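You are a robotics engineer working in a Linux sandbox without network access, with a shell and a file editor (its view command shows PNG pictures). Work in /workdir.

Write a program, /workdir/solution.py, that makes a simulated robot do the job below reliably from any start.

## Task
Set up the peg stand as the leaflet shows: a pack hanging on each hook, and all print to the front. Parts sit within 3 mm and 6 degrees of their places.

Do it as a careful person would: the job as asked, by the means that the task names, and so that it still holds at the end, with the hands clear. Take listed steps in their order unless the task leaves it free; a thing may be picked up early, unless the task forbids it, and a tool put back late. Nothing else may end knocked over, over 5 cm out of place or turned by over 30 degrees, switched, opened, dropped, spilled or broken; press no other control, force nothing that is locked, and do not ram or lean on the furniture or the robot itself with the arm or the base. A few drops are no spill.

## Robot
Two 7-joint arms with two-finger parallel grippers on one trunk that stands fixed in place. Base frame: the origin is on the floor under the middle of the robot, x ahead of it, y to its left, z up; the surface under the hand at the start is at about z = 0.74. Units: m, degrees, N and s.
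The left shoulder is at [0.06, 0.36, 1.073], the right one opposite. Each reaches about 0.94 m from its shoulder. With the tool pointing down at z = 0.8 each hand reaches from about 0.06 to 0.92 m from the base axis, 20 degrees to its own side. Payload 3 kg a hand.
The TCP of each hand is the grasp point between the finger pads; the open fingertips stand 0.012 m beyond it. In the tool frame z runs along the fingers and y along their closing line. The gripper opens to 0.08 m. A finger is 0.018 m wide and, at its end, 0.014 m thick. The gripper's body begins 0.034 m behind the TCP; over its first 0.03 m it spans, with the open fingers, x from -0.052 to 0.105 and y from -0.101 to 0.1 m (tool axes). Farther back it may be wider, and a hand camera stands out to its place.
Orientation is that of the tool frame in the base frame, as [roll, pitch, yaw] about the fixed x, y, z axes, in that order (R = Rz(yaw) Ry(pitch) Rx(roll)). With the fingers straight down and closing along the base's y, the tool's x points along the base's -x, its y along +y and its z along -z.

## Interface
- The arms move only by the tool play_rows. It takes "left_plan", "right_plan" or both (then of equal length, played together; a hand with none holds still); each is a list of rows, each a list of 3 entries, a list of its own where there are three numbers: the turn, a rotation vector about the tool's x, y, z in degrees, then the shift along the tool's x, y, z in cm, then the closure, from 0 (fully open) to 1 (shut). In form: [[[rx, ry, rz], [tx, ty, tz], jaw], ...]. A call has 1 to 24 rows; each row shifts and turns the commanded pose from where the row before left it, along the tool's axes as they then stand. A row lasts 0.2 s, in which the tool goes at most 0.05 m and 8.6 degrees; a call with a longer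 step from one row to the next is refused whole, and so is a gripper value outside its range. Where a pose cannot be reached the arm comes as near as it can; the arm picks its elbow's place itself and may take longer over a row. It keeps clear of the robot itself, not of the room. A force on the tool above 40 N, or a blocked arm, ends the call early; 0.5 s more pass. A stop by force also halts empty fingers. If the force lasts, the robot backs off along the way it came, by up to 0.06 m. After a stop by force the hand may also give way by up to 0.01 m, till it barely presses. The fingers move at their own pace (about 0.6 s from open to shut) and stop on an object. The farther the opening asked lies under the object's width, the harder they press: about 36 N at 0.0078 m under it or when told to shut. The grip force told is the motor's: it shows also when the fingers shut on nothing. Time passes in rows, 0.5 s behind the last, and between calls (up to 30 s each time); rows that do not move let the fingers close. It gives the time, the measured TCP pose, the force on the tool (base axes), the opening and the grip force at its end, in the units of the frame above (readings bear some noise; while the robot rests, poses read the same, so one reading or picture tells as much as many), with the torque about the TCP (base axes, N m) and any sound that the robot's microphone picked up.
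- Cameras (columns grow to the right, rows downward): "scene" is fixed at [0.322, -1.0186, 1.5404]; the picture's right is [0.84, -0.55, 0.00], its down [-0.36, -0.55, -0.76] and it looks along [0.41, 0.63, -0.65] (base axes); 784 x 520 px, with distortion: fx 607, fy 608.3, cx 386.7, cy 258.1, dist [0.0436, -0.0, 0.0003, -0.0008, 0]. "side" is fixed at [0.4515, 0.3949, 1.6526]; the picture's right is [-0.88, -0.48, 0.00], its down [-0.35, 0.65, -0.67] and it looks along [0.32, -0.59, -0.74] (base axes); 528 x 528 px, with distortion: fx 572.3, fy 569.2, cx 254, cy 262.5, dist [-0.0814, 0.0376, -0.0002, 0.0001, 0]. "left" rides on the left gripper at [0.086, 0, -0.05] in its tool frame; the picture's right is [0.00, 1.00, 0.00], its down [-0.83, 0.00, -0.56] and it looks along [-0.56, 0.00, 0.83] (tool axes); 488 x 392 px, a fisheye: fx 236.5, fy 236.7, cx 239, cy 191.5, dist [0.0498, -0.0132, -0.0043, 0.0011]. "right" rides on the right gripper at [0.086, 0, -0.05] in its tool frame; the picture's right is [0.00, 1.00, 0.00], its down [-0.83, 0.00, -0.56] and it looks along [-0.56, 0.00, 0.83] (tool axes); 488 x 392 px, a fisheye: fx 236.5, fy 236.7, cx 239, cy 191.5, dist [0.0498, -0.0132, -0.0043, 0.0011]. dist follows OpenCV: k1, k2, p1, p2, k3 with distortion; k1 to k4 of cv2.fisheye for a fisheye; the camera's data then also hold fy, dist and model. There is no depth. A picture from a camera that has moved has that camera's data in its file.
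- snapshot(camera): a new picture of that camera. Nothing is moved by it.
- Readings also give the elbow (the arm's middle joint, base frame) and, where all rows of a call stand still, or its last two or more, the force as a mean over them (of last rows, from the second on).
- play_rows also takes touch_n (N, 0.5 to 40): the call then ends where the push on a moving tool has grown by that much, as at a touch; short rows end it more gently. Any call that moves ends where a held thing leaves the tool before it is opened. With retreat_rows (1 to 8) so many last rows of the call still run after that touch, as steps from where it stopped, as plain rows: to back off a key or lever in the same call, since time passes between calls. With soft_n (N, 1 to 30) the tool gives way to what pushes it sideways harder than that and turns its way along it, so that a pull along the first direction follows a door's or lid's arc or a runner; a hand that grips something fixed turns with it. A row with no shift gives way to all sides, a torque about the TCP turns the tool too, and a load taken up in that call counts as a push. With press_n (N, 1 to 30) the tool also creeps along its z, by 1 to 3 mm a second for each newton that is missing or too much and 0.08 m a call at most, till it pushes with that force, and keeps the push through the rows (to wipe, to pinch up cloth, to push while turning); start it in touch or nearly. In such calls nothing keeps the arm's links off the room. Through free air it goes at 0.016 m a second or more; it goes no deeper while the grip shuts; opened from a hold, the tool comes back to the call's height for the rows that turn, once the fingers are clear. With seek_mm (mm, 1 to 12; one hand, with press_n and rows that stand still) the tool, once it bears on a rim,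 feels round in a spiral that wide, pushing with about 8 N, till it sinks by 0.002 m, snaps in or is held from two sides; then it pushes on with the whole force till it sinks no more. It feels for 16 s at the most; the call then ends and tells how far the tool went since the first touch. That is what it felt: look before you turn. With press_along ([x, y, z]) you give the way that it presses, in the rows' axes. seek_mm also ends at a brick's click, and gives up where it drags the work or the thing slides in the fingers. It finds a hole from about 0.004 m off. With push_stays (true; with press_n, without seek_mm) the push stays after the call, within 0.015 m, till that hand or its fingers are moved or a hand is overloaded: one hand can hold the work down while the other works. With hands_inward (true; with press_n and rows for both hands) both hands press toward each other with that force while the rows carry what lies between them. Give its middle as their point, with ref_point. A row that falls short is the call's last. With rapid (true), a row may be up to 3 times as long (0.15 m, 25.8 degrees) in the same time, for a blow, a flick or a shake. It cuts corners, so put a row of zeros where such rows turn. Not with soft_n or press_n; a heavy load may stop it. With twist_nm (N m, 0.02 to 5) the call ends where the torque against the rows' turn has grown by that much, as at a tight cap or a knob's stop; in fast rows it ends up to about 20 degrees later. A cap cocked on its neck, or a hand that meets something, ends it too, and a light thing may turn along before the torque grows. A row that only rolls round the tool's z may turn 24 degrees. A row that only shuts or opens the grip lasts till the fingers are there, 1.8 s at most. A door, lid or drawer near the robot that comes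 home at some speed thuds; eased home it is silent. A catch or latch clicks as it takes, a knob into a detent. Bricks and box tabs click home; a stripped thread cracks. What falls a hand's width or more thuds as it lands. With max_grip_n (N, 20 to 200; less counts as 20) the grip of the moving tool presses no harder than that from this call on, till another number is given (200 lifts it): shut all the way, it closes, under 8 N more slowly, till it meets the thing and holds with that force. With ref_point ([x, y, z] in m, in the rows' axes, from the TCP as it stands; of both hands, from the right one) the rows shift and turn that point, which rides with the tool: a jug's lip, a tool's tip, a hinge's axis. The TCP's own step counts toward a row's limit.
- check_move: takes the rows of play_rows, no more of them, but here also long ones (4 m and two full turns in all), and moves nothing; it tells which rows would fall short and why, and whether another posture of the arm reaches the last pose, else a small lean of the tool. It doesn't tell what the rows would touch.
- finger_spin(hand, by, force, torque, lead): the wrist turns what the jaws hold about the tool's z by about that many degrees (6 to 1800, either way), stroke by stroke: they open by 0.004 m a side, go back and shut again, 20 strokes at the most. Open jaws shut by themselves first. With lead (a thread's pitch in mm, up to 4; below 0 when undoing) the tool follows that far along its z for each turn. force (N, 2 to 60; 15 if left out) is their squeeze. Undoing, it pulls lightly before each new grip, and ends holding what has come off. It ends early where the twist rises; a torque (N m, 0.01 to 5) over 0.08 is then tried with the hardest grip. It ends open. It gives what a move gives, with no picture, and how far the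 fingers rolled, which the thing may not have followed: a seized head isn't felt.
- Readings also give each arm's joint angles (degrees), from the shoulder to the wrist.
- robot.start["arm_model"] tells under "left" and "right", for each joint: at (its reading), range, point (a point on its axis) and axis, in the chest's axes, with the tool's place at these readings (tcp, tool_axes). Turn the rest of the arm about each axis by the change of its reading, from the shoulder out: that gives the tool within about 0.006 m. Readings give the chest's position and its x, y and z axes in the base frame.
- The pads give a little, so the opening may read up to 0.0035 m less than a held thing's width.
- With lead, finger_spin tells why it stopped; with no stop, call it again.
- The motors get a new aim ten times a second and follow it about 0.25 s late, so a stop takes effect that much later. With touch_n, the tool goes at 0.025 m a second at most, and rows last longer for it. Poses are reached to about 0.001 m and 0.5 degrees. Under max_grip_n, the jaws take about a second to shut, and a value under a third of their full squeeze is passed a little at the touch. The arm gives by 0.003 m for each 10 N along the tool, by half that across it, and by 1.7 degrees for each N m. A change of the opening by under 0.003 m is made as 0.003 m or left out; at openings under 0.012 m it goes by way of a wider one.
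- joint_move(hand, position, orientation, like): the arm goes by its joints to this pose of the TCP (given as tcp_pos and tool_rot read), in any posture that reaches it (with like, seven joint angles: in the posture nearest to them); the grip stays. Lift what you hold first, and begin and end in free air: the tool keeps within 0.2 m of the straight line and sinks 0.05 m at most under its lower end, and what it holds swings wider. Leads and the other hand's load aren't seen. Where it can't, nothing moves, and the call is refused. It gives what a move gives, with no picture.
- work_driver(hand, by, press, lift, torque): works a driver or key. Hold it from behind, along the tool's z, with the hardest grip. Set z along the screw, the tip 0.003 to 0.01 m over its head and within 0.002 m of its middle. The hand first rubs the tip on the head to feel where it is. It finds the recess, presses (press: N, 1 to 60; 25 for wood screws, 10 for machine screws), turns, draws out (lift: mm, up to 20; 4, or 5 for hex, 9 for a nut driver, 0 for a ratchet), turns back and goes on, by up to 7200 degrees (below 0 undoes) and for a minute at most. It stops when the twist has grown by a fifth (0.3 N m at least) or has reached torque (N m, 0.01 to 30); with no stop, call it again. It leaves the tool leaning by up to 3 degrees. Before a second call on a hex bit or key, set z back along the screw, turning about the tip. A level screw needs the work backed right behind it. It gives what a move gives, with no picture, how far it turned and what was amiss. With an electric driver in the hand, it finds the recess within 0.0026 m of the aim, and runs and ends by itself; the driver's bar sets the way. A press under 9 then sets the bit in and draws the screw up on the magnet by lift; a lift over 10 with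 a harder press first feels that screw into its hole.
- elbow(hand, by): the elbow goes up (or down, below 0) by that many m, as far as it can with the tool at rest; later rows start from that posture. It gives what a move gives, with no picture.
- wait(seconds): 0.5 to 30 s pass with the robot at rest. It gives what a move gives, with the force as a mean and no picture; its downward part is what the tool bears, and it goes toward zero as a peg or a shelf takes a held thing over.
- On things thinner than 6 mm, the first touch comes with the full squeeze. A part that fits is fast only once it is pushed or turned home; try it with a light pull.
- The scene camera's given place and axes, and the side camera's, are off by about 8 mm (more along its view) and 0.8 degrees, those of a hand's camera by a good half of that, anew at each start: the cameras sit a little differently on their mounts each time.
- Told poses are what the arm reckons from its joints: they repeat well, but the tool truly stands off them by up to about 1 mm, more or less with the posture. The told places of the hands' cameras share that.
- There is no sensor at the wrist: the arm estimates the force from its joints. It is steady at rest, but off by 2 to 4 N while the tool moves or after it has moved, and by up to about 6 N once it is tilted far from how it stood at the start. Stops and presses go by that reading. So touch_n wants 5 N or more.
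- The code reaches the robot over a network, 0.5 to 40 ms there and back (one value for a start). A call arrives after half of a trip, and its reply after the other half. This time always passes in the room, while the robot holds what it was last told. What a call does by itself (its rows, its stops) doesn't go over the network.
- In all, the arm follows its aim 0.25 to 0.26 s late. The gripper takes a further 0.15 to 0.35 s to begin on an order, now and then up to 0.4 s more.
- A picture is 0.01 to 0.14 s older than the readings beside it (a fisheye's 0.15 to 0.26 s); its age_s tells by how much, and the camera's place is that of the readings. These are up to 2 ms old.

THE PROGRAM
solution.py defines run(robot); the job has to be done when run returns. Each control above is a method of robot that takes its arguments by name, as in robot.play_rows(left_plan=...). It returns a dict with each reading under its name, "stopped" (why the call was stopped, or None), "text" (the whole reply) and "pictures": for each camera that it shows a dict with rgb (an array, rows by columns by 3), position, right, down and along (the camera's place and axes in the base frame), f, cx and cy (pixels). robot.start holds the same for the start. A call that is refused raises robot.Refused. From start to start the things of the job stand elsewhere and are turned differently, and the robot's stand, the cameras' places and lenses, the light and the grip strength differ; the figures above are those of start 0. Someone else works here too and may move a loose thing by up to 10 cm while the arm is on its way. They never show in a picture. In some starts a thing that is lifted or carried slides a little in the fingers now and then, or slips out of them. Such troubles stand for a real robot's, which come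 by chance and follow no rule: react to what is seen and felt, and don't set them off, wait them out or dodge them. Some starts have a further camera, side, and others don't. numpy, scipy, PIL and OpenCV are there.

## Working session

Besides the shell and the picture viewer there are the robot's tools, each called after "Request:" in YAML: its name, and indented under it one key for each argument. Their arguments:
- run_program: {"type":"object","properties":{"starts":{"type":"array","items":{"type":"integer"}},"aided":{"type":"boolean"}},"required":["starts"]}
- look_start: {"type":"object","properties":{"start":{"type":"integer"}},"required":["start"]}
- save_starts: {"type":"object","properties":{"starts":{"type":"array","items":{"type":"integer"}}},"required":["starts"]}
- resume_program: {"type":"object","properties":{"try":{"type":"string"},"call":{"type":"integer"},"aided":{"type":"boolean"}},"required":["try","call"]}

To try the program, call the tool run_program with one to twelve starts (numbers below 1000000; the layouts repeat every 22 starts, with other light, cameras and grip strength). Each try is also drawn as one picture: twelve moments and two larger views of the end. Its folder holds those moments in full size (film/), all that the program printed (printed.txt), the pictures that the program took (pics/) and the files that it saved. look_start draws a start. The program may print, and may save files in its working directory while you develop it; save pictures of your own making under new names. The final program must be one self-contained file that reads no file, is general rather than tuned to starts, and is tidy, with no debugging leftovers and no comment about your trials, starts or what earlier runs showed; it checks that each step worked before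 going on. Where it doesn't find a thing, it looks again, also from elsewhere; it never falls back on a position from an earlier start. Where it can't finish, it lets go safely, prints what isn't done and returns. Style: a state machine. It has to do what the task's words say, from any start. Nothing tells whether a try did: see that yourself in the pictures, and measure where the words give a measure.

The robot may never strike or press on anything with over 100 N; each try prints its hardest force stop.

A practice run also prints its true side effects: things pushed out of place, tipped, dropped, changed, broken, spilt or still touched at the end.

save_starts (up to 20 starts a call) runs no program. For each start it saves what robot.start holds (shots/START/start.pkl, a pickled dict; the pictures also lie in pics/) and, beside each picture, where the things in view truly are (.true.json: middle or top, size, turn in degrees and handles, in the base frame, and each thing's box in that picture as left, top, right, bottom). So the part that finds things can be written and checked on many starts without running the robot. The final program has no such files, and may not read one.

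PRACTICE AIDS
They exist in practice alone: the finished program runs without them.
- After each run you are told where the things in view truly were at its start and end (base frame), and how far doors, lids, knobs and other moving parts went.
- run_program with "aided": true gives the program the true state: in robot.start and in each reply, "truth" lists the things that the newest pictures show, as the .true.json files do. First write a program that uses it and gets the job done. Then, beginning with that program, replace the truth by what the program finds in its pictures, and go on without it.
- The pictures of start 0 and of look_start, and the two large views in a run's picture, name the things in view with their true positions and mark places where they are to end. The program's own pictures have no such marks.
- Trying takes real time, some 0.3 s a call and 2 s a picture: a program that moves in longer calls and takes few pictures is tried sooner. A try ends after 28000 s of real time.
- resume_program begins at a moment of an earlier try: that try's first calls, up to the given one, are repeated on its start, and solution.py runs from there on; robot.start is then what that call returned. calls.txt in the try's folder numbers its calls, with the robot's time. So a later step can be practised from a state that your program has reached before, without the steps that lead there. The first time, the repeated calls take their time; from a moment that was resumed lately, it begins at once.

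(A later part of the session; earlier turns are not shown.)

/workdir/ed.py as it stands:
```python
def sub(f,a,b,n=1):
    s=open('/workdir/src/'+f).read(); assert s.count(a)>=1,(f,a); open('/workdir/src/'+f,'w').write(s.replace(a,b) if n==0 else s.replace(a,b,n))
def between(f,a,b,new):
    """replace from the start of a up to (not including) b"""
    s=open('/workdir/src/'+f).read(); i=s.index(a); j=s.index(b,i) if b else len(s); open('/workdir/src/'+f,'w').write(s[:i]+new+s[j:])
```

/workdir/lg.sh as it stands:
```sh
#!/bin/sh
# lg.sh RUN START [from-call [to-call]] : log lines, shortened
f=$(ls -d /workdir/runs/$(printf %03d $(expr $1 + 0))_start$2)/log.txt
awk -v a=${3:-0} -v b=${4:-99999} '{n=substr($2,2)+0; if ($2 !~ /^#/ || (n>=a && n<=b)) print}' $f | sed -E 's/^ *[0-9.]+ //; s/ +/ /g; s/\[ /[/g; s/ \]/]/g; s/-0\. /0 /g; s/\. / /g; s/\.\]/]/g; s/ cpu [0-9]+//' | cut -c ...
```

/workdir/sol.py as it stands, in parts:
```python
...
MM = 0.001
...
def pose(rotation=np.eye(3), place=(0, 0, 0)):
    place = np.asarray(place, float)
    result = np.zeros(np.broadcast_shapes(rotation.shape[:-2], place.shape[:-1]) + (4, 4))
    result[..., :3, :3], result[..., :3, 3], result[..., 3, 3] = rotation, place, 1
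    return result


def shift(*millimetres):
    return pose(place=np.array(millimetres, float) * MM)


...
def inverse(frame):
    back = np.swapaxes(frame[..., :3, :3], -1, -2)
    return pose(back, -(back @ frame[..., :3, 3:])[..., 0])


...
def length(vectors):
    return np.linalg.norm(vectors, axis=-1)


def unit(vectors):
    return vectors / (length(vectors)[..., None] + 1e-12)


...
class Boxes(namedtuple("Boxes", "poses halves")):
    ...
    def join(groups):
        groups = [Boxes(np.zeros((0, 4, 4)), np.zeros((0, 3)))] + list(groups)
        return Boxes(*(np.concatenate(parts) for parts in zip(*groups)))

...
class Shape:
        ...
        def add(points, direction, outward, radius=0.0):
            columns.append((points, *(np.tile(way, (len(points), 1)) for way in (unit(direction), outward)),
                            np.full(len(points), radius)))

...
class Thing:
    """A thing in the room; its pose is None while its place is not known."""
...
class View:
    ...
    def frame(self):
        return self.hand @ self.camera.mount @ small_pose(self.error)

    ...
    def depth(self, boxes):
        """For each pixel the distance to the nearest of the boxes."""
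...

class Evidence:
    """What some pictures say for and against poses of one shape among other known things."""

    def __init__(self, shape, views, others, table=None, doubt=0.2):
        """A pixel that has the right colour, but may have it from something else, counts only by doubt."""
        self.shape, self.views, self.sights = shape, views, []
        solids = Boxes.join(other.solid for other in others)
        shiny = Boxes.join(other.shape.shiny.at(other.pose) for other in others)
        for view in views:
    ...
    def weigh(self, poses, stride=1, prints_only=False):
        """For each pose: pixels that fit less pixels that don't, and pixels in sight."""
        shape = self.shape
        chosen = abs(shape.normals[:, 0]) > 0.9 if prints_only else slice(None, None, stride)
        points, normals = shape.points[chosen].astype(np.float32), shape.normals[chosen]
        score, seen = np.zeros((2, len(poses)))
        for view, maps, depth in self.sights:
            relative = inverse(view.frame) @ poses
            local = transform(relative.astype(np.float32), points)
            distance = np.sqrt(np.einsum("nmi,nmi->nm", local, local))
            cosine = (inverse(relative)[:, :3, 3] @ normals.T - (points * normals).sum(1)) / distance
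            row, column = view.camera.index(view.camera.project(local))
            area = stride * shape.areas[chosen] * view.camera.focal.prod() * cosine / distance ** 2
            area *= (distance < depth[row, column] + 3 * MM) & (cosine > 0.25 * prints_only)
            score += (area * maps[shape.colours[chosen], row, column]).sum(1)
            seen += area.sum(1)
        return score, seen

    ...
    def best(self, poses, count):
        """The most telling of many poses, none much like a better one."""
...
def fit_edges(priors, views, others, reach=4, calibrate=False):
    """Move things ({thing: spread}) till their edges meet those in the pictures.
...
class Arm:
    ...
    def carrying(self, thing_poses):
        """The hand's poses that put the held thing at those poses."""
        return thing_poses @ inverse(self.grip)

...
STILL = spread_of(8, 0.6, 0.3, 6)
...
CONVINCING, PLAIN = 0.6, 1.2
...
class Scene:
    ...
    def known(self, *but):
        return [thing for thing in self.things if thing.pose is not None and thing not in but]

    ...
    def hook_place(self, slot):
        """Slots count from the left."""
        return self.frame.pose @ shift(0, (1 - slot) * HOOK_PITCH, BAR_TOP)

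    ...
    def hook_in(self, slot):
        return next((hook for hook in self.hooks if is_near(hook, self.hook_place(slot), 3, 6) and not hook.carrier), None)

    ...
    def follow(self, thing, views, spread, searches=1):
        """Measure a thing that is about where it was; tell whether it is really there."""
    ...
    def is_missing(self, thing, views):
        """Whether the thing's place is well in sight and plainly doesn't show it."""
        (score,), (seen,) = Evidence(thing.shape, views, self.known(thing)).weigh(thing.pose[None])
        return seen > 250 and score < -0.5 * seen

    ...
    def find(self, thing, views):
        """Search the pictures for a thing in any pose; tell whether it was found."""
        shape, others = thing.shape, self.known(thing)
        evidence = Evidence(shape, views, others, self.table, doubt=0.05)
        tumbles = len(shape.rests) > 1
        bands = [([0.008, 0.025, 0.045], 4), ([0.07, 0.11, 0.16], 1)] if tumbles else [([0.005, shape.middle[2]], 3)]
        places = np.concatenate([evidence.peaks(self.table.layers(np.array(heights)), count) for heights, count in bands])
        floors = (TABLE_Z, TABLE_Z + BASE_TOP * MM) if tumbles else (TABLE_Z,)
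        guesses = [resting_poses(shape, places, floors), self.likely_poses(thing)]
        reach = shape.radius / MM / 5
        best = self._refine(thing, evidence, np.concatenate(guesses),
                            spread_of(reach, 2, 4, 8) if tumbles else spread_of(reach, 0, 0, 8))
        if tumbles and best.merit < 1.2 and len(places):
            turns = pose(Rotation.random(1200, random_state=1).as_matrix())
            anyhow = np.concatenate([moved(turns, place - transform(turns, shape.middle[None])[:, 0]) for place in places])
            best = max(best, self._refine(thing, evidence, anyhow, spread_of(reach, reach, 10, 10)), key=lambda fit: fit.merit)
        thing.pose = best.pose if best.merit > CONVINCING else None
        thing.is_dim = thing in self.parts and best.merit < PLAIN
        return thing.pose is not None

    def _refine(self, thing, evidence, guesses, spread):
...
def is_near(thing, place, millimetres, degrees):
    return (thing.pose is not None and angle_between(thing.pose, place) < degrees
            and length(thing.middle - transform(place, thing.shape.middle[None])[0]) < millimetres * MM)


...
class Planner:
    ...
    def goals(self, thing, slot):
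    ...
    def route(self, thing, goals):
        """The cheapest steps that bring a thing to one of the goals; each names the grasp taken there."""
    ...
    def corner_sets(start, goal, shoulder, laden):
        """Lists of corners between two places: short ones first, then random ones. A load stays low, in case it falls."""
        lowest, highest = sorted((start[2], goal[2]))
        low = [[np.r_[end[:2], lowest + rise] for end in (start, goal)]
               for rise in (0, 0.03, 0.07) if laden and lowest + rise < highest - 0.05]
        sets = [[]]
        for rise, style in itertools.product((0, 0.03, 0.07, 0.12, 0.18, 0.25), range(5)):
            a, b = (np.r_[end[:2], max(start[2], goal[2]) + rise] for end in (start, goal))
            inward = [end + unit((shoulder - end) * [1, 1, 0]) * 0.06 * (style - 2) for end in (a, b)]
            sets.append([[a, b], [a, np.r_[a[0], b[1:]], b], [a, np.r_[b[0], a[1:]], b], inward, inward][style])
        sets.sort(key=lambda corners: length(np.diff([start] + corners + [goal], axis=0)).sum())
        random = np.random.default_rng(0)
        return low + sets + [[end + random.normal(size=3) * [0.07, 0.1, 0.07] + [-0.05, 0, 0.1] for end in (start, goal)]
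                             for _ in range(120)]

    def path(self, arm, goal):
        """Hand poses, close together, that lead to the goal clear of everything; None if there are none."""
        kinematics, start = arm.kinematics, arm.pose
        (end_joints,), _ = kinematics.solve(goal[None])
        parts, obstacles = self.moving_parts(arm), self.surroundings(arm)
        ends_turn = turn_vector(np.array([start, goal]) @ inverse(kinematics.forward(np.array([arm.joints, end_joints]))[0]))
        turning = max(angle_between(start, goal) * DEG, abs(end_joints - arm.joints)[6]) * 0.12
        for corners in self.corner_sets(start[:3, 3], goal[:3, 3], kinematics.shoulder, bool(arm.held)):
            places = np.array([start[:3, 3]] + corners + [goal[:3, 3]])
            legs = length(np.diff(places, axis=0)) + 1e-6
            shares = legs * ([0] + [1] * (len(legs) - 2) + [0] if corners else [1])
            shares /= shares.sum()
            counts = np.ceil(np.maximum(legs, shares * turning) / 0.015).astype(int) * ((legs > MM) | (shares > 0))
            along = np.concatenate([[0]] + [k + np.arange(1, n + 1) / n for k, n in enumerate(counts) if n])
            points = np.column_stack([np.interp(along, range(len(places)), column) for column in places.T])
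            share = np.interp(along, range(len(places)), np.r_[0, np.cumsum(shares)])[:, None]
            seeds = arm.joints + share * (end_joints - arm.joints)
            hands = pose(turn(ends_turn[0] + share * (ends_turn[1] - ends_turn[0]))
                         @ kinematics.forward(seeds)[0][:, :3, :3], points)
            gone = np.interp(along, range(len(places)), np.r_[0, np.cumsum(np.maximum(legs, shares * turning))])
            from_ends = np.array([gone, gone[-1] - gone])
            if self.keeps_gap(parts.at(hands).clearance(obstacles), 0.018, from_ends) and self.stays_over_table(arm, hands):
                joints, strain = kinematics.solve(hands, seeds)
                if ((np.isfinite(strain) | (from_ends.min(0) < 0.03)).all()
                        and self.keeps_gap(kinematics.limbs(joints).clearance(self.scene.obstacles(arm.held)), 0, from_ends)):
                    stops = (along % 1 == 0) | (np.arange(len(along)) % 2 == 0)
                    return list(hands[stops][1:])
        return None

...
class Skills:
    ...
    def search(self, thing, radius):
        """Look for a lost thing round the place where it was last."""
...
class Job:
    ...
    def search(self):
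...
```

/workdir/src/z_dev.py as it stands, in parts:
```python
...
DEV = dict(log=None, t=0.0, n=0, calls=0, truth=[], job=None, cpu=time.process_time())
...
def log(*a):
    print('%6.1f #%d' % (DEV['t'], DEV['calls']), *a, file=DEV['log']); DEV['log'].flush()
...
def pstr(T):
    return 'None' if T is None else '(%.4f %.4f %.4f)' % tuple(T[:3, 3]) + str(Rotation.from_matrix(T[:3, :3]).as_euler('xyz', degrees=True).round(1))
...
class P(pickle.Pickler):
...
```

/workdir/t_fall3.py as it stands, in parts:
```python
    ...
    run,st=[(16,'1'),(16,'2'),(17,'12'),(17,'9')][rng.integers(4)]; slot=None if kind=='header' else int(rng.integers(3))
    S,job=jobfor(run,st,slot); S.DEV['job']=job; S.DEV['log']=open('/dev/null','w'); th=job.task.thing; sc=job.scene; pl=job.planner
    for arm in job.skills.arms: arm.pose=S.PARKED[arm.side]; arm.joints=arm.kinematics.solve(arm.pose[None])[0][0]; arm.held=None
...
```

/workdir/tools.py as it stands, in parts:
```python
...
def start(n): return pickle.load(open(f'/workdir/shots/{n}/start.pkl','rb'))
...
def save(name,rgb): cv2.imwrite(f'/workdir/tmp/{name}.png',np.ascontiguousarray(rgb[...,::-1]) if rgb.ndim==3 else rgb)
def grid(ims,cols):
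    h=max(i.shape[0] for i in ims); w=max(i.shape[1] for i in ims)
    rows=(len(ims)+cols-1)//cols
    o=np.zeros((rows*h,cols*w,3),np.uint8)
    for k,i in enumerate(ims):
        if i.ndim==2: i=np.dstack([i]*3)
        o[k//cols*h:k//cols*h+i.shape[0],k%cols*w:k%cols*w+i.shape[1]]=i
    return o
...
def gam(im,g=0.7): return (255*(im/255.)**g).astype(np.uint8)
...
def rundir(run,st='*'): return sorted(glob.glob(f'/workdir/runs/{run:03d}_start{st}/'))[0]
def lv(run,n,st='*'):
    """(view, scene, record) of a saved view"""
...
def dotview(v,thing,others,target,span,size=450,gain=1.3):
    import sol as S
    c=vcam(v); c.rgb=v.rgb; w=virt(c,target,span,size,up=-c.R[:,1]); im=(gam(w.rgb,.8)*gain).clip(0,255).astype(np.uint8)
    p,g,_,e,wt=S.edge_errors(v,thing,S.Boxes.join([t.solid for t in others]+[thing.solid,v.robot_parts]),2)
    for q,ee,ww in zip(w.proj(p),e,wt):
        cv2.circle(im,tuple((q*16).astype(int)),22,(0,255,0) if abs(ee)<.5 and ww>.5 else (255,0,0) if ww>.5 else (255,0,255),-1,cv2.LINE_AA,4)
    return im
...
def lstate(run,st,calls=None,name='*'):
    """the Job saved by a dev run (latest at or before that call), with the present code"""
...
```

```bash
cd /workdir && cat > tmp/t.py <<'EOF'
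import sys,time; sys.path.insert(0,'/workdir')
from tools import *
import sol as S
ims=[]
for n in (73,74,77,78,80,81,82,89):
    v,sc,d=lv(23,n,45); h=S.Thing('hook',S.HOOK); h.pose=sc.hook_place(2)
    ims.append(dotview(v,h,[t for t in sc.known() if t.name!='hook'],h.middle,0.16,330,1.1))
    ev=S.Evidence(S.HOOK,[v],[t for t in sc.known() if t.name!='hook' or np.linalg.norm(t.middle-h.middle)>.03],sc.table)
    print(n,ev.weigh(h.pose[None]),round(S.fit_edges({h:S.FIRM},[v],[t for t in sc.known() if t.name!='hook'],2)[h],2))
save('a',grid(ims,4))
EOF
python3 tmp/t.py; sed -n 60,150p src/c_vision.py
```

```text
73 (array([-14996.65]), array([23999.62])) 0.21
74 (array([33.84]), array([259.74])) 0.59
77 (array([-34.67]), array([211.76])) 0.57
78 (array([76.65]), array([471.5])) 0.37
80 (array([-25.32]), array([171.49])) 0.48
81 (array([-20.21]), array([171.49])) 0.53
82 (array([0.]), array([0.])) 0.35
89 (array([65.15]), array([343.84])) 0.48
        self.size = picture["rgb"].shape[1::-1]
        axes = np.array([picture["right"], picture["down"], picture["along"]]).T
        self.told_mount = inverse(hand) @ pose(turn(turn_vector(axes)), picture["position"])
        self.mount_error = np.zeros(6)
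        self.mount_information = np.diag(np.array([4 * MM, 4 * MM, 7 * MM] + [0.6 * DEG] * 3) ** -2)
        self.rays = self._rays()
        self.usable = (self.rays[..., 2] > math.cos(60 * DEG)) & ((self.rays @ self.told_mount[2, :3]) > 0.26)
        self.wood = self._wood(picture["rgb"], hand @ self.told_mount)

    @property
    def mount(self):
        return self.told_mount @ small_pose(self.mount_error)

    def _stretch(self, angle):
        square = angle * angle
        k = [float(value) for value in self.bend]
        return 1 + square * (k[0] + square * (k[1] + square * (k[2] + square * k[3])))

    def _rays(self):
        flat = (np.dstack(np.meshgrid(*map(np.arange, self.size))) - self.centre) / self.focal
        angle = bent = length(flat)
        for _ in range(8):
            angle = bent / self._stretch(angle)
        return np.dstack([unit(flat) * np.sin(angle)[..., None], np.cos(angle)])

    def _wood(self, rgb, frame):
        """The commonest colour at table height ahead of the camera."""
        rays = self.rays @ frame[:3, :3].T
        ahead = rays[..., 0] / np.maximum(-rays[..., 2], 1e-6)
        pixels = cv2.blur(rgb, (5, 5))[self.usable & (ahead > 0.35) & (ahead < 1.5)].astype(float) + 1
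        shares = pixels / pixels.sum(1, keepdims=True)
        guesses = shares[::len(shares) // 60]
        warm = guesses[:, 0] - guesses[:, 2] > 0.03
        near = [length(shares - guess) < 0.012 for guess in (guesses[warm] if warm.any() else guesses)]
        return np.median(pixels[max(near, key=np.sum)], axis=0)

    def project(self, points):
        """Pixels of points in the camera's own axes."""
        off_axis = np.hypot(points[..., 0], points[..., 1]) + 1e-9
        angle = np.minimum(np.arctan2(off_axis, points[..., 2]), 1.5)
        scale = (angle * self._stretch(angle) / off_axis)[..., None]
        return points[..., :2] * scale * self.focal.astype(points.dtype) + self.centre.astype(points.dtype)

    def shows(self, points, width):
        """Which points, given in the hand's axes, are in the picture and not behind fingers that far apart."""
        eye = self.mount[:3, 3]
        clear = finger_boxes(width).entry(eye, points.reshape(-1, 3) - eye).reshape(points.shape[:-1]) > 1
        pixels = self.project(transform(inverse(self.mount), points.reshape(-1, 3))).reshape(*clear.shape, 2)
        return clear & self.usable[self.index(pixels)] & (abs(pixels - self.centre) < 0.45 * np.array(self.size)).all(-1)

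    def index(self, pixels):
        """Row and column of pixels; those outside fall on the border, which is never usable."""
        whole = (pixels + 0.5).astype(int)
        return np.clip(whole[..., 1], 0, self.size[1] - 1), np.clip(whole[..., 0], 0, self.size[0] - 1)


class View:
    """One picture, with the pose of the hand that took it and boxes round the robot's parts in it."""

    def __init__(self, camera, rgb, hand, robot_parts):
        self.camera, self.hand = camera, hand
        self.error = np.zeros(6)
        self.image = cv2.GaussianBlur(rgb.astype(np.float32), (0, 0), 0.6)
        relative = cv2.GaussianBlur(self.image, (0, 0), 0.7) / camera.wood.astype(np.float32) + 0.02
        total = relative.sum(-1)
        red, green, blue = np.moveaxis(relative, -1, 0) / total
        self.features = red - green, blue - green, np.log(total / 3)
        self.robot_parts = robot_parts
        self.shares = {}

    @property
    def frame(self):
        return self.hand @ self.camera.mount @ small_pose(self.error)

    def project(self, points):
        return self.camera.project(transform(inverse(self.frame), points))

    def share(self, colour):
        if colour not in self.shares:
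            self.shares[colour] = colour_share(colour, *self.features)
        return self.shares[colour]

    def depth(self, boxes):
        """For each pixel the distance to the nearest of the boxes."""
        rays = self.camera.rays[::2, ::2]
        result = np.full(rays.shape[:2], np.inf, np.float32)
        for frame, half in zip(*boxes.at(inverse(self.frame))):
            distance, radius = length(frame[:3, 3]), length(half)
            cone = rays @ frame[:3, 3] > (math.sqrt(distance ** 2 - radius ** 2) if distance > radius else -1)
            hit = Boxes(frame[None], half[None]).entry(np.zeros(3), rays[cone])
            result[cone] = np.minimum(result[cone], hit)
```

View /workdir/tmp/a.png

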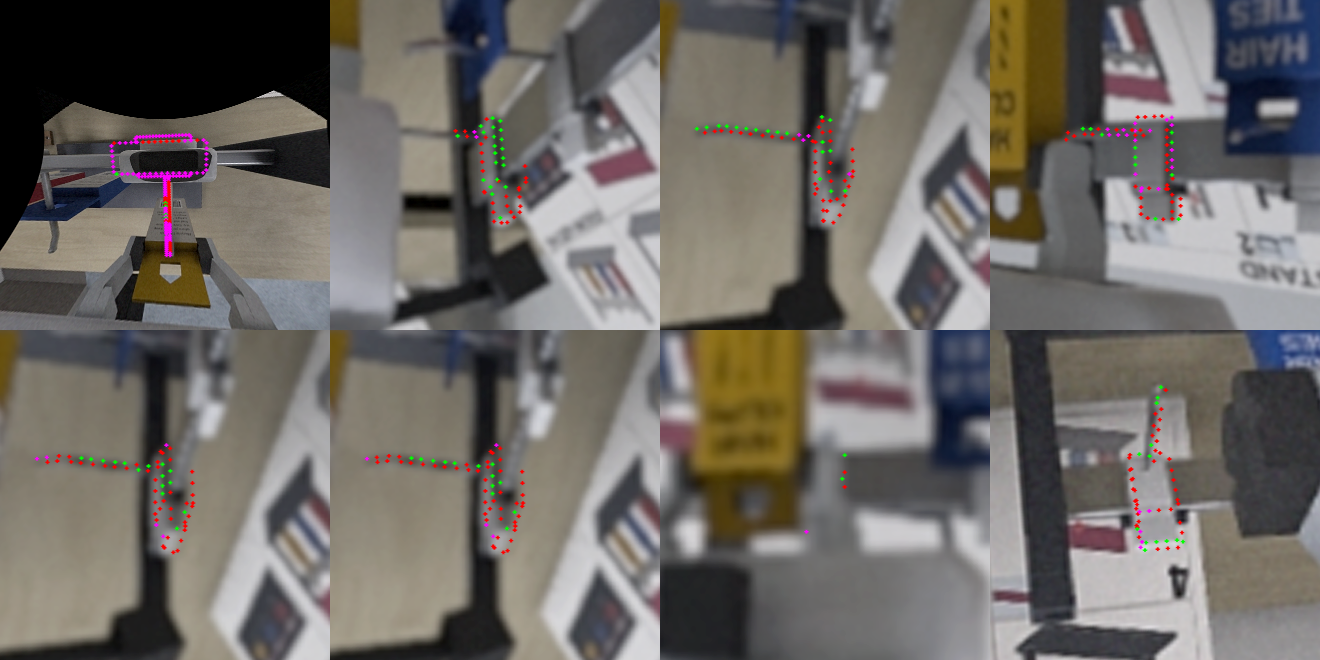

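```bash
cd /workdir && cat > tmp/t.py <<'EOF'
import sys,time; sys.path.insert(0,'/workdir')
from tools import *
m,job=lstate(23,49,142,'plan'); h=job.task.thing; a=h.carrier; P=job.planner; sc=job.scene
s=P.route(h,P.goals(*job.task))[0]
goal=a.carrying(sc.frame.pose@m.shift(-140,0,0)@m.inverse(sc.frame.pose)@s.site.way[-1]); print(m.pstr(a.pose),m.pstr(goal))
kg=P.keeps_gap
def k(g,w,f):
    r=kg(g,w,f); print('  gap',w,r,(g*1e3).round().astype(int)); return r
P.keeps_gap=k
so=P.stays_over_table
def so2(arm,hands): r=so(arm,hands); print('  over',r); return r
P.stays_over_table=so2
p=P.path(a,goal)
for q in p[::2]: print(m.pstr(q))
EOF
python3 tmp/t.py | cut -c1-200 | head -40; grep -h -A1 "left the tool" runs/0{1[4-9],2[0-3]}_start*/log.txt | grep -c LOST
```

```text
   0.0 #0    route bar lean0 right 
(0.7103 0.1078 0.8538)[179.6 -30.5  89.4] (0.6614 -0.1715 0.9738)[-179.8  -30.    89.7]
  gap 0.018 False [12 12 12 12 12 13 16 18 11  3  5  8 10 13 16 18 21 23 26 17 25 28 29 29 40 40 40 40]
  gap 0.018 False [12 22 32 40 40 40 40 40 40 40 28 15  3  5  8 10 13 16 18 21 23 27 28 29 29 40 40 40 40]
  gap 0.018 False [12 18 24 30 35 40 40 40 32 24 15  6  7 10 12 17 19 27 38 40 40 40]
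  gap 0.018 True [12 27 40 40 40 40 40 40 40 40 40 40 40 40 40 40 40 40 40 36 36 35 37 40 40 40 40 40]
  over True
  gap 0 True [40 40 40 40 40 40 40 40 40 40 40 40 40 40 40 40 40 40 40 40 40 40 40 40 40 40 40 40]
(0.7103 0.1078 0.8838)[179.6 -30.5  89.4]
(0.7103 0.1078 0.9438)[179.6 -30.5  89.4]
(0.7052 0.0784 0.9738)[179.5 -30.   89.9]
(0.6949 0.0196 0.9738)[179.5 -29.2  90.4]
(0.6846 -0.0392 0.9738)[179.7 -28.9  90.6]
(0.6743 -0.0980 0.9738)[179.9 -29.1  90.3]
(0.6640 -0.1568 0.9738)[-179.9  -29.8   89.9]
28
```

```bash
cd /workdir && cat > tmp/t.py <<'EOF'
import re,glob,numpy as np
rows=[];seen=set()
for f in sorted(glob.glob('runs/0*_start*/log.txt')):
    L=open(f).readlines()
    for i,l in enumerate(L):
        m=re.search(r'LOST (\w+(?: pack)?) \(([-\d. ]+)\)',l)
        if m and 'slipped' in ''.join(L[i+1:i+3]):
            p=np.array(m.group(2).split(),float); key=(f.split('start')[1][:2],tuple(p.round(2)))
            if key in seen: continue
            seen.add(key); q=None
            for x in L[i+1:]:
                n=re.search(r'find %s .*\(([-\d. ]+)\).*ERR \[([^]]*)\]'%m.group(1),x)
                if n and np.linalg.norm(np.array(n.group(2).split(),float))<30: q=np.array(n.group(1).split(),float); break
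                if ' PICK' in x: break
            inj=any('INJECT' in x for x in L[max(i-4,0):i])
            rows.append((m.group(1).split()[-1],round(p[2]-.74,3),f[5:16],'inj' if inj else 'real',p[:2].round(2),None if q is None else (q-p)[:2].round(2),None if q is None else round(q[2],2)))
for r in sorted(rows,key=lambda r:r[:2]):
    if r[0]=='hook' or r[3]=='real': print(*r)
EOF
python3 tmp/t.py
```

```text
header 0.047 017_start15 real [0.85 0.03] None None
header 0.232 021_start34 real [ 0.75 -0.32] [-0.06 -0.01] 0.74
header 0.24 021_start39 real [ 0.71 -0.2 ] [-0.01 -0.  ] 0.74
header 0.262 017_start7/ real [ 0.62 -0.25] [-0.    0.01] 0.74
hook 0.027 018_start18 real [0.77 0.32] [0. 0.] 0.75
hook 0.033 018_start19 inj [0.64 0.27] [ 0. -0.] 0.75
hook 0.052 018_start18 real [0.76 0.32] [ 0.01 -0.  ] 0.75
hook 0.075 017_start15 real [ 0.71 -0.  ] [-0. -0.] 0.79
hook 0.091 018_start16 inj [ 0.59 -0.13] None None
hook 0.182 021_start39 real [0.71 0.05] [-0.06 -0.14] 0.75
hook 0.187 016_start3/ real [ 0.8  -0.25] [0. 0.] 0.91
hook 0.193 017_start8/ real [0.71 0.15] [-0.    0.01] 0.79
hook 0.198 017_start5/ real [ 0.8  -0.16] [-0.04  0.01] 0.77
hook 0.2 021_start40 real [0.71 0.1 ] [-0.1  -0.03] 0.75
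hook 0.202 018_start18 inj [ 0.8  -0.28] None None
hook 0.202 018_start20 inj [ 0.8  -0.24] None None
hook 0.203 018_start16 inj [ 0.8  -0.24] None None
hook 0.203 018_start19 inj [ 0.8  -0.33] [-0.04 -0.03] 0.76
hook 0.205 016_start0/ real [ 0.73 -0.18] [0.02 0.05] 0.75
hook 0.206 016_start3/ real [ 0.73 -0.23] [ 0.07 -0.1 ] 0.91
hook 0.207 017_start7/ real [ 0.8  -0.25] [-0. -0.] 0.91
hook 0.211 018_start18 inj [ 0.74 -0.2 ] [ 0.03 -0.  ] 0.76
hook 0.211 018_start19 inj [ 0.74 -0.25] [ 0.03 -0.  ] 0.76
hook 0.211 023_start49 real [0.7  0.04] None None
hook 0.213 018_start16 inj [ 0.74 -0.15] [0.03 0.  ] 0.76
hook 0.213 021_start37 real [0.7  0.03] [-0.1   0.08] 0.75
hook 0.213 021_start40 real [0.7 0.1] None None
hook 0.24 018_start20 inj [ 0.66 -0.06] [0.06 0.  ] 0.76
hook 0.243 018_start20 inj [ 0.72 -0.14] [ 0.06 -0.02] 0.76
hook 0.28 018_start18 inj [ 0.64 -0.32] [-0.04  0.29] 0.75
pack 0.039 021_start39 real [ 0.67 -0.58] [-0.01  0.03] 0.74
pack 0.042 021_start37 real [0.62 0.13] [-0.    0.02] 0.75
pack 0.051 023_start44 real [ 0.74 -0.39] [-0.01  0.  ] 0.75
pack 0.053 021_start39 real [ 0.73 -0.17] [-0.02 -0.03] 0.74
pack 0.071 021_start39 real [ 0.73 -0.56] [-0.02  0.01] 0.76
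pack 0.093 021_start39 real [ 0.65 -0.28] [0.   0.01] 0.75
pack 0.162 021_start39 real [ 0.69 -0.53] [0.03 0.02] 0.76
pack 0.178 021_start34 real [ 0.65 -0.08] [-0.01  0.03] 0.75
pack 0.195 021_start39 real [ 0.65 -0.23] [0.02 0.05] 0.75
pack 0.225 017_start17 real [ 0.65 -0.32] [0.05 0.01] 0.76
pack 0.234 021_start37 real [ 0.53 -0.51] [0.1  0.04] 0.75
pack 0.261 017_start17 real [ 0.66 -0.59] [0.   0.03] 0.76
```

```bash
cd /workdir && cat > tmp/e.py <<'EOF'
import sys; sys.path.insert(0,'/workdir')
from ed import *
between('f_planner.py','''        lowest, highest = sorted((start[2], goal[2]))''','''    def path(self''','''        lowest, highest = sorted((start[2], goal[2]))
        levels = [highest + rise for rise in (0, 0.03, 0.07, 0.12, 0.18, 0.25)]
        if laden:
            levels += list(np.arange(lowest, highest - 0.015, 0.025))
        sets = [[]]
        for level, style in itertools.product(levels, range(5)):
            a, b = (np.r_[end[:2], level] for end in (start, goal))
            inward = [end + unit((shoulder - end) * [1, 1, 0]) * 0.06 * (style - 2) for end in (a, b)]
            sets.append([[a, b], [a, np.r_[a[0], b[1:]], b], [a, np.r_[b[0], a[1:]], b], inward, inward][style])

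        def effort(corners):
            places = np.array([start] + corners + [goal])
            heights = (places[1:, 2] + places[:-1, 2]) / 2 - lowest
            return length(np.diff(places, axis=0)) @ (1 + laden * heights / 0.02)

        random = np.random.default_rng(0)
        return sorted(sets, key=effort) + [[end + random.normal(size=3) * [0.07, 0.1, 0.07] + [-0.05, 0, 0.1]
                                            for end in (start, goal)] for _ in range(120)]

''')
sub('c_vision.py','''area *= (distance < depth[row, column] + 3 * MM) & (cosine''','''area *= (distance > NEAREST) & (distance < depth[row, column] + 3 * MM) & (cosine''')
sub('c_vision.py','''class Evidence:''','''NEAREST = 0.05


class Evidence:''')
sub('e_scene.py','''        thing.is_dim = thing in self.parts and best.merit < PLAIN
        return thing.pose is not None
''','''        thing.is_dim = thing.pose is not None and thing in self.parts and best.merit < PLAIN
        return thing.pose is not None or self.is_still_seated(thing, views)

    def is_still_seated(self, thing, views):
        """A hook on the bar hardly stands out from the leaflet, but its edges tell whether it is where it was."""
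        if thing in self.hooks and thing.last_pose is not None:
            vacant = [self.hook_place(slot) for slot in range(3) if not self.hook_in(slot)]
            thing.pose = thing.last_pose
            if any(is_near(thing, place, 3, 6) for place in vacant) and self.follow(thing, views, STILL):
                return True
            thing.pose = None
        return False
''')
EOF
python3 tmp/e.py && ./build.sh && cat > tmp/t.py <<'EOF'
import sys,time; sys.path.insert(0,'/workdir')
from tools import *
import re
for st in (49,42,44):
  L=open(rundir(23,st)+'log.txt').readlines()
  for c in [int(l.split()[1][1:]) for l in L if ' PUT (' in l][:7]:
    m,job=lstate(23,st,c,'plan'); h=job.task.thing; a=h.carrier; P=job.planner; sc=job.scene; m.DEV['log']=open('/dev/null','w')
    s=P.route(h,P.goals(*job.task))[0]
    goal=a.carrying(sc.frame.pose@m.shift(-140*(s.site.kind in('bar','posts')),0,0)@m.inverse(sc.frame.pose)@s.site.way[-1])
    t0=time.time(); p=P.path(a,goal)
    if not p: print(st,h.name,'none'); continue
    q=np.array([a.pose]+p)@a.grip; q=q[:,:3,3]; d=m.unit(np.diff(q,axis=0)); k=[0]+[i+1 for i in range(len(d)-1) if d[i]@d[i+1]<.9]+[len(q)-1]
    print(st,h.name,s.site.kind,a.side,'%.1fs'%(time.time()-t0),*[str(np.rint(x*100).astype(int)) for x in q[k]])
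m,job=lstate(23,45,295,'plan'); sc=job.scene; m.DEV['log']=sys.stdout; h=[t for t in sc.hooks if t.pose is None][0]
import sol as S
for ns in ((77,78,79),(80,81,82),range(89,97)):
    vs=[lv(23,n,45) for n in ns]; s2=vs[0][1]; h2=[t for t in s2.hooks if t.pose is None][0]; h2.last_pose=h.last_pose
    print(s2.find(h2,[v[0] for v in vs]))
vs=[lv(23,n,45) for n in (73,74)]; s2=vs[0][1]; print([s2.is_missing(t,[v[0] for v in vs]) for t in s2.hooks])
EOF
python3 tmp/t.py | cut -c1-200
```

```text
49 hook bar right 0.0s [71 -2 83] [66 -2 83] [ 66 -33  83] [ 66 -33  95]
49 hook bar right 0.0s [71  5 83] [66  2 83] [ 60 -26  83] [ 66 -25  95]
49 hook bar right 0.0s [71 11 83] [66  8 83] [ 60 -18  83] [ 66 -16  95]
42 hook bar right 0.0s [71  9 83] [66  9 83] [ 66 -24  83] [ 66 -24  95]
42 hook bar right 0.0s [71 15 83] [66 15 83] [ 66 -15  83] [ 66 -15  95]
42 hook bar right 0.1s [71 21 83] [71 21 86] [66 21 86] [66 -7 86] [66 -7 95]
42 red pack prong right 0.1s [ 74 -57  78] [ 68 -55  86] [67 -9 86] [72 -7 79]
42 blue pack prong right 0.0s [ 76 -43  78] [ 70 -42  79] [ 66 -17  79] [ 72 -15  79]
42 yellow pack prong right 0.2s [ 58 -56  78] [ 59 -55  83] [ 61 -28  91] [ 72 -23  79]
42 header posts right 0.0s [62 10 90] [ 66 -15  90] [ 66 -15  98]
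44 hook bar right 0.1s [71 -6 83] [65 -9 91] [ 60 -38  91] [ 66 -38  95]
44 hook bar right 0.1s [71  0 83] [71  0 86] [66  0 86] [ 66 -30  86] [ 66 -30  95]
44 hook bar right 0.0s [71  6 83] [66  6 83] [ 66 -22  83] [ 66 -22  95]
44 red pack prong right 0.1s [ 71 -73  78] [ 61 -67  91] [ 60 -24  91] [ 72 -22  79]
44 blue pack prong right 0.2s [ 61 -35  78] [ 65 -25  83] [ 58 -36  90] [ 72 -30  79]
44 yellow pack prong right 0.0s [ 69 -57  78] [ 63 -55  79] [ 66 -38  79] [ 72 -39  79]
44 yellow pack table right 0.0s [ 71 -39  78] [ 71 -39  78] [ 70 -39  78] [ 60 -54  78]
True
False
True
[np.False_, np.False_, np.False_]
```

```bash
cd /workdir && ./lg.sh 23 48 330 470 | grep -vE "measure (frame|header)|follow" | cut -c1-150 | head -64
```

```text
#331 track header [90, 91] True moved [0.3 0.9 0.8 1.5 -0.2 -0.1] ERR [0.9 -3.3 0.4] yaw 0.1 tilt 1.8/2
#331 header in seat [0 1.4 11.4 1.8 -0.2 0.2]
#333 feel right True left [0.2 -1.1 10.8 0.9 0 -0.1] F [-2 -1.8 -1.3]
#337 track header [92, 93] True moved [0.2 0.9 0.7 1.2 -0.1 0] ERR [0.5 -3.5 0.4] yaw -0.2 tilt 1.8/2
#337 header in seat [0.9 0.4 11.4 1.8 -0.4 -0.1]
#339 feel right True left [-0.2 -1.2 9.9 0.9 0 -0] F [-2.4 0.1 1]
#343 track header [94, 95] True moved [0.5 0.8 0.6 1.2 -0.4 0.1] ERR [1.6 -4 -1] yaw 0.0 tilt 2.0/2
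#343 header in seat [0.7 -0.8 10 1.9 -0.3 0.1]
#345 feel right True left [0.5 -1.9 6.9 0.7 -0.3 -0.1] F [1 0.1 2.4]
#349 track header [96, 97] True moved [0.1 1.3 1.3 2.1 0 0.3] ERR [1.8 -4.9 -1.5] yaw 0.1 tilt 2.7/3
#349 header in seat [0.8 -0.2 7.8 2.7 -0.5 0.2]
#351 feel right True left [0 -2.7 9.2 1.4 -0.2 0.3] F [0.9 -0.4 -0.4]
#355 track header [98, 99] True moved [0.1 0.6 0.6 0.8 -0.3 0.4] ERR [1.7 -5.3 -1.8] yaw -0.4 tilt 2.3/3
#355 header in seat [0.2 -0.9 9.1 2.2 -0.2 0.7]
#357 feel right True left [0.5 -3.3 9.5 1.3 -0.1 0.3] F [3.3 -2.2 0.3]
#361 track header [100, 101] True moved [0.3 0.7 0.6 0.7 -0.4 0] ERR [1.7 -5.8 -1.2] yaw 0.1 tilt 2.0/2
#361 header in seat [1.1 -1.2 9.8 2 -0.5 0.3]
#363 feel right True left [0.8 -1.6 11.5 1.3 -0.3 0.3] F [2.2 -1.2 -1.8]
#367 track header [102, 103] True moved [0.5 0.5 0.4 0.3 -0.8 0.3] ERR [1.4 -5.2 -0.6] yaw 0.4 tilt 1.9/2
#367 header in seat [-0.1 0 11.6 1.5 -1.2 0.5]
#369 feel right True left [0.3 -1.3 11.5 0.8 -0.4 0] F [4.1 -1.6 -2.1]
#373 track header [104, 105] True moved [0.9 0.7 0.5 0.8 -1 0.1] ERR [1.9 -5.4 -1] yaw -0.2 tilt 1.7/2
#373 header in seat [1 0.1 11.5 1.4 -0.9 0.1]
#375 feel right True left [0.1 -1.6 11.3 0.9 0.2 0] F [4.6 -0.9 0.6]
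#379 track header [106, 107] True moved [-0.5 1.2 0.7 1.1 0.2 0.7] ERR [1.3 -5.6 -1.1] yaw 0.3 tilt 1.9/2
#379 header in seat [-1.1 0.5 11.8 1.7 0.4 0.6]
#381 feel right True left [-0.5 -1.2 10.8 0.8 -0.1 0.3] F [6.2 -1.9 -0.6]
#385 track header [108, 109] True moved [-0.4 1.4 1 1.5 0.1 0.3] ERR [1.6 -5.6 -1.4] yaw -0.3 tilt 2.0/2
#385 header in seat [0 0.5 10.7 1.9 0.3 0]
#387 feel right True left [0.4 -1.3 11.4 0.9 -0.1 -0.2] F [6.2 -0.7 -0.9]
#391 track header [110, 111] True moved [0.1 1 0.9 0.9 -0.3 0.2] ERR [1 -5.7 -1.6] yaw -0.4 tilt 1.8/2
#391 header in seat [-0.4 1.1 11.4 1.7 0 0.3]
#393 feel right True left [0.6 -1.5 12.3 1.1 0.1 0.5] F [1.7 0.5 -1.2]
#397 track header [112, 113] True moved [0.2 0.6 0.6 0.3 -0.3 0] ERR [1 -4.9 -0.5] yaw 0.3 tilt 1.3/1
#397 header in seat [-0.2 -0.3 12.4 1.3 0.1 0.1]
#397 TROUBLE the header doesn't go into its slots
#397 RECOVER ('header', None)
#403 track header [114, 115] True moved [-1.9 0.1 0.3 -0.9 3.6 -2.8] ERR [0.7 -4.2 0.1] yaw -0.1 tilt 4.8/5
#403 CHOOSE ('header', None)
#403 PLAN ('header', None)
#403 route posts lean0 right 
#403 PUT ('header', None)
#412 track header [116, 117] True moved [0.1 0 -0.1 -0.1 -0.1 0] ERR [0.9 -3.8 0.3] yaw -0.6 tilt 0.2/1
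#416 track header [118, 119] True moved [0.5 -0.1 -0.7 -0.3 -0.2 -0] ERR [1.3 -3.8 -0.4] yaw -0.6 tilt 0.2/1
#416 header in seat [4.5 -0.8 35.5 -0.2 -0.5 0.1]
#421 track header [120, 121] True moved [-0.4 0.3 0.3 0.3 0.2 0.1] ERR [0.8 -4.1 -0.6] yaw -0.5 tilt 0.7/1
#421 header in seat [-2.9 -0.1 39.6 0.3 0.7 0.3]
#427 track header [122, 123] True moved [-0.3 0.5 0.1 0.3 0.1 0.1] ERR [0.7 -4 -0.3] yaw 0.1 tilt 0.3/0
#427 header in seat [-0.5 1.2 21.7 0.3 -0.1 -0]
#430 feel right True left [0.2 0 6.2 0.9 0.2 0] F [-0.5 0.1 1.9]
#434 track header [124, 125] True moved [0.4 1 0.6 1.1 0 -0.1] ERR [1.1 -4.5 -2.3] yaw 0.0 tilt 1.7/3
#434 header in seat [0 2.1 7.4 1.6 -0.2 -0.1]
#436 feel right True left [0.1 -2.6 8 0.4 0 -0.1] F [-0.9 0 0.2]
#440 track header [126, 127] True moved [0 1.1 0.9 1.5 0 -0.1] ERR [0.8 -5 -2.6] yaw -0.0 tilt 1.8/3
#440 header in seat [0.2 -1.2 8.5 1.8 0.1 -0.2]
#442 feel right True left [-0.2 -0.1 6.5 0.9 0.1 -0.1] F [-0.2 0 2.2]
#446 track header [128, 129] True moved [0.5 0.8 0.2 1.3 -0.1 0.1] ERR [1.2 -5.2 -2.8] yaw 0.3 tilt 2.0/3
#446 header in seat [4 0.8 5.1 1.9 -0.4 0.2]
#448 feel right True left [1 -1.9 5.1 -0.2 -0.9 0.7] F [2.6 -2 0.2]
#452 track header [130, 131] True moved [-1.1 0.6 0.6 0.8 0.8 0.5] ERR [0.6 -6 -4.7] yaw 0.2 tilt 0.8/4
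#452 header in seat [-3 -1.9 4.8 0.6 0.5 1.1]
#454 feel right True left [0.1 -0.7 5.9 0.1 0.4 -0.2] F [0.6 -0.2 1.1]
#458 track header [132, 133] True moved [-0.4 0.8 0.5 0.8 0.2 0.1] ERR [0.8 -6.7 -4.5] yaw 0.1 tilt 1.1/4
#458 header in seat [-0.3 -0.6 5 1 0.6 -0.1]
```

```bash
cd /workdir && for s in 48 44 46 47 51; do echo == $s; ./lg.sh 23 $s | grep -E "header|jaws" | awk '/PLAN \(.header/{f=1} f' | grep -vE "in seat|measure header|CHOOSE|PLAN" | cut -c1-140 | sed -E 's/ True//; s/header //' | head -$([ $s = 48 ] && echo 17 || echo 12); done
```

```text
== 48
#289 PICK ('header', None)
#295 follow [81] [1.94] moved [0.7 -1.9 0.8 0.2 0.1 0.1] ERR [1.4 -1.8 0] yaw -0.1 tilt 0.1/0
#299 follow [82, 81] [1.85] moved [0 -0.2 0 0 0 -0] ERR [1.4 -2 0] yaw -0.1 tilt 0.1/0
#303 follow [83, 82, 81] [1.71] moved [0 0 0 0 0 0] ERR [1.5 -2 0.1] yaw -0.1 tilt 0.1/0
#305 jaws right 0 {'max_grip_n': 20} -> 0.0083 F [-6.4 0.1 -0.1]
#307 jaws right 0 {'max_grip_n': 200} -> 0.0039 F [0.4 0.9 -0.6]
#307 PUT ('header', None)
#314 follow [84, 85] [1.7, 1.71] moved [0.3 2 -0.4 1.9 0 0.2] ERR [0 -1.8 0.9] yaw 0.2 tilt 2.0/2
#314 track [84, 85] moved [0.3 0.5 0.1 0.9 0 0.1] ERR [0.1 -2.7 1.4] yaw 0.1 tilt 1.1/2
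#318 follow [86, 87] [1.69, 1.69] moved [0 1.1 -0.9 1 0 0.1] ERR [0.1 -2.1 0.5] yaw 0.2 tilt 2.1/2
#318 track [86, 87] moved [0.3 0.6 0 0.7 -0.2 0] ERR [0.3 -2.5 1.4] yaw 0.1 tilt 1.8/2
#324 follow [88, 89] [1.75, 1.72] moved [-0.3 0.4 -1.3 0.3 0.2 0.1] ERR [0.7 -2.1 -0.1] yaw -0.2 tilt 0.5/0
#324 track [88, 89] moved [0.1 0.3 -0.1 0 -0.2 -0] ERR [0.9 -2.1 1] yaw -0.4 tilt 0.1/0
#331 follow [90, 91] [1.77, 1.77, 1.77] moved [-0.5 5.5 1.3 1.7 0.3 -0] ERR [0.4 1.2 0.8] yaw 0.2 tilt 2.0/2
#331 follow [90, 91] [1.77, 1.78] moved [-0.2 -0.3 -0.1 0 0.1 0] ERR [0.4 0.8 0.7] yaw 0.2 tilt 2.0/2
#331 track [90, 91] moved [0.3 0.9 0.8 1.5 -0.2 -0.1] ERR [0.9 -3.3 0.4] yaw 0.1 tilt 1.8/2
#337 follow [92, 93] [1.71, 1.64] moved [-0.5 1.6 0.3 1.3 0.5 0.1] ERR [0.1 -2.8 0.1] yaw -0.1 tilt 1.9/2
== 44
#381 PICK ('header', None)
#388 follow [104] [1.86] moved [0.1 -1.5 0.7 0.2 0.2 0.1] ERR [1.1 -1.6 0] yaw -0.1 tilt 0.0/0
#392 follow [105, 104] [1.56] moved [0 -0.2 0 0 0 -0] ERR [1.1 -1.8 0] yaw -0.1 tilt 0.1/0
#396 follow [106, 105, 104] [1.43] moved [-0.1 0.1 0.1 0 0.1 -0] ERR [1 -1.7 0.1] yaw -0.1 tilt 0.0/0
#398 jaws right 0 {'max_grip_n': 20} -> 0.0074 F [-5 -0.7 2.8]
#400 jaws right 0 {'max_grip_n': 200} -> 0.0031 F [-1 0 -0.4]
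#400 PUT ('header', None)
#407 follow [107, 108] [1.83, 1.82] moved [0.4 -3.9 -6.7 -3.4 0 -0.1] ERR [0.7 -1.1 0] yaw -0.0 tilt 3.4/3
#407 follow [107, 108] [1.83, 1.26] moved [-0.2 -0.1 -0.1 0 0 -0] ERR [0.7 -1.2 -0.1] yaw -0.0 tilt 3.5/3
#407 track [107, 108] moved [0.6 -4.1 -6.8 -3.5 0 -0.1] ERR [0.9 -1.3 -0.2] yaw -0.0 tilt 3.5/3
#411 follow [109, 110] [1.83, 1.55] moved [-0.3 -0.1 0.1 0 0.1 -0] ERR [0.8 -1.3 -0] yaw -0.1 tilt 3.5/3
#411 track [109, 110] moved [0.1 0 0 0.1 -0.1 0] ERR [1.1 -1.3 -0.1] yaw -0.0 tilt 3.4/3
== 46
#298 PICK ('header', None)
#304 follow [83] [1.93] moved [0.2 -2.3 0.6 0 0.1 0.1] ERR [-0.3 -0.9 0] yaw 0.0 tilt 0.1/0
#308 follow [84, 83] [1.9] moved [0.1 -0.2 0 0 0 -0] ERR [-0.2 -1.1 -0] yaw 0.0 tilt 0.1/0
#312 follow [85, 84, 83] [1.82] moved [-0.1 0.1 0 0 0 0] ERR [-0.2 -1 0] yaw 0.0 tilt 0.1/0
#314 jaws right 0 {'max_grip_n': 20} -> 0.0074 F [-6.4 -2.1 3.3]
#316 jaws right 0 {'max_grip_n': 200} -> 0.0034 F [-0.5 0 0.7]
#316 PUT ('header', None)
#323 follow [86, 87] [1.69, 1.69] moved [0.3 2.5 -2.5 2.2 0 0.4] ERR [0.4 -1.3 -1.5] yaw -0.3 tilt 2.2/2
#323 track [86, 87] moved [0.6 2.6 -2.5 2.2 -0.1 0.4] ERR [0.6 -1.2 -1.6] yaw -0.3 tilt 2.3/2
#327 follow [88, 89] [1.7, 1.72, 1.71] moved [-0.6 3.9 0.8 -0.1 0.2 -0] ERR [0.2 2.7 -0.8] yaw -0.4 tilt 2.2/2
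#327 track [88, 89] moved [0.2 0 0.1 0.1 -0.1 -0] ERR [0.7 -1.2 -1.5] yaw -0.3 tilt 2.3/2
#333 follow [90, 91] [1.74, 1.73] moved [-0.4 0.6 -0.9 0.1 0.2 -0.1] ERR [0.5 -0.3 -2.2] yaw -0.1 tilt 0.3/1
== 47
#297 PICK ('header', None)
#303 follow [83] [1.9] moved [-0.5 -0.8 0.4 0 0 -0.1] ERR [0 -0.6 -0] yaw -0.2 tilt 0.2/0
#307 follow [84, 83] [1.72] moved [-0.3 0.1 0 0 0.1 -0] ERR [-0.2 -0.5 -0] yaw -0.3 tilt 0.1/0
#311 follow [85, 84, 83] [1.62] moved [0 0.8 0.2 0.2 0.1 -0] ERR [-0.2 0.2 0.2] yaw -0.3 tilt 0.2/0
#313 jaws left 0 {'max_grip_n': 200} -> 0.0039 F [0 -0.1 3.2]
#315 jaws left 0 {'max_grip_n': 200} -> 0.0039 F [1.9 0.3 0.2]
#315 HAND_OVER ('header', None)
#321 follow [86, 87] [2.05, 2.06] moved [0.4 -4.1 -2.6 0.2 -0.2 -0.1] ERR [-0.1 -4.3 -1.7] yaw 0.0 tilt 0.4/0
#321 follow [86, 87] [1.97, 1.97, 1.98] moved [-0.2 -4.2 1.3 -0.4 -0.1 -0.1] ERR [-0.3 -7.8 -0.5] yaw -0.0 tilt 0.2/0
#321 track [86, 87] moved [0.2 -0.1 0 0.1 -0.2 -0.2] ERR [-0.3 -0.3 0.8] yaw -0.0 tilt 0.3/0
#325 follow [88, 86, 87] [2.04, 2.08] moved [0.5 -4.3 -2 0.2 0.1 0.4] ERR [0.3 -4.8 -1.2] yaw 0.4 tilt 0.5/1
#329 follow [89, 88, 86, 87] [2.12] moved [0 0.6 -0.4 0 0 -0.1] ERR [0.4 -4.1 -0.6] yaw 0.3 tilt 0.5/1
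== 51
#290 PICK ('header', None)
#297 follow [81] [1.48, 1.48] moved [-1.6 0.8 0.4 0.1 0.5 -0] ERR [-0.7 1.3 -0] yaw -0.1 tilt 0.3/0
#301 follow [82, 81] [1.32, 1.32] moved [0.5 3.1 0.1 0 -0.4 -0] ERR [-0.5 4.4 0.1] yaw -0.2 tilt 0.2/0
#305 follow [83, 82, 81] [1.29, 1.29] moved [0.2 -0.8 0.3 0 -0.1 0.1] ERR [-0.4 3.7 0.4] yaw -0.1 tilt 0.3/0
#307 jaws left 0 {'max_grip_n': 200} -> 0.0041 F [-2.8 0.2 1.5]
#309 jaws left 0 {'max_grip_n': 200} -> 0.0041 F [-0.6 0.2 -0.1]
#309 HAND_OVER ('header', None)
#315 follow [84, 85] [1.99] moved [0.2 -0.4 -0.5 0.3 -0.1 -0.4] ERR [-0.6 3 1.1] yaw -0.3 tilt 0.5/0
#315 track [84, 85] moved [0.1 -0.3 -0.1 0.3 -0.1 -0.4] ERR [-0.7 3.1 1.5] yaw -0.3 tilt 0.4/0
#319 follow [86, 84, 85] [1.98] moved [0.7 -0.4 -0.8 0.1 -0.5 0.1] ERR [-0.3 2.6 1.7] yaw -0.2 tilt 0.7/1
#323 follow [87, 86, 84, 85] [1.93, 1.93] moved [0.2 -0.3 -0.2 0 -0.1 0.1] ERR [-0.2 2.3 1.5] yaw -0.2 tilt 0.8/1
#327 follow [88, 87, 86, 84, 85] [1.92, 1.92] moved [0.2 -0.2 -0.2 0 -0.1 0.1] ERR [0 1 2.3] yaw -0.0 tilt 0.9/1
```

```bash
cd /workdir && ./lg.sh 23 48 314 345 | grep "measure frame" | cut -c1-140; cat > tmp/t.py <<'EOF'
import sys,time; sys.path.insert(0,'/workdir')
from tools import *
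import sol as S
ims=[]
for n in (88,89,92,93):
    v,sc,d=lv(23,n,48); h=sc.header
    ims.append(dotview(v,h,sc.known(h),h.middle,0.42,500,1.1) if n%2 else (gam(v.rgb,.8)))
save('a',grid(ims,2))
EOF
python3 tmp/t.py
```

```text
#318 measure frame [86, 87] met 0.76 moved [0 -0.2 -0.1 0 0 -0] ERR [0.3 -1 -0.2] yaw -0.2 tilt 0.0/0
#324 measure frame [88, 89] met 0.76 moved [0 -0.3 -0.1 0 0 -0] ERR [0.7 -1.2 -0.1] yaw -0.1 tilt 0.1/0
#331 measure frame [90, 91] met 0.76 moved [0 -0.1 -0.5 0 0.1 -0] ERR [1.1 -1.5 -0.5] yaw -0.1 tilt 0.1/0
#337 measure frame [92, 93] met 0.73 moved [-0.1 -0.2 -0.5 0 0.1 0] ERR [0.9 -1.8 -0.4] yaw -0.1 tilt 0.1/0
#343 measure frame [94, 95] met 0.77 moved [-0.6 1.2 0.4 0.1 0 -0] ERR [0.2 -0.7 -0.1] yaw -0.1 tilt 0.1/0
#343 measure frame [94, 95] met 0.76 moved [-0.2 -0.2 -0.3 0 0.1 -0] ERR [0.2 -0.9 -0.4] yaw -0.1 tilt 0.0/0
```

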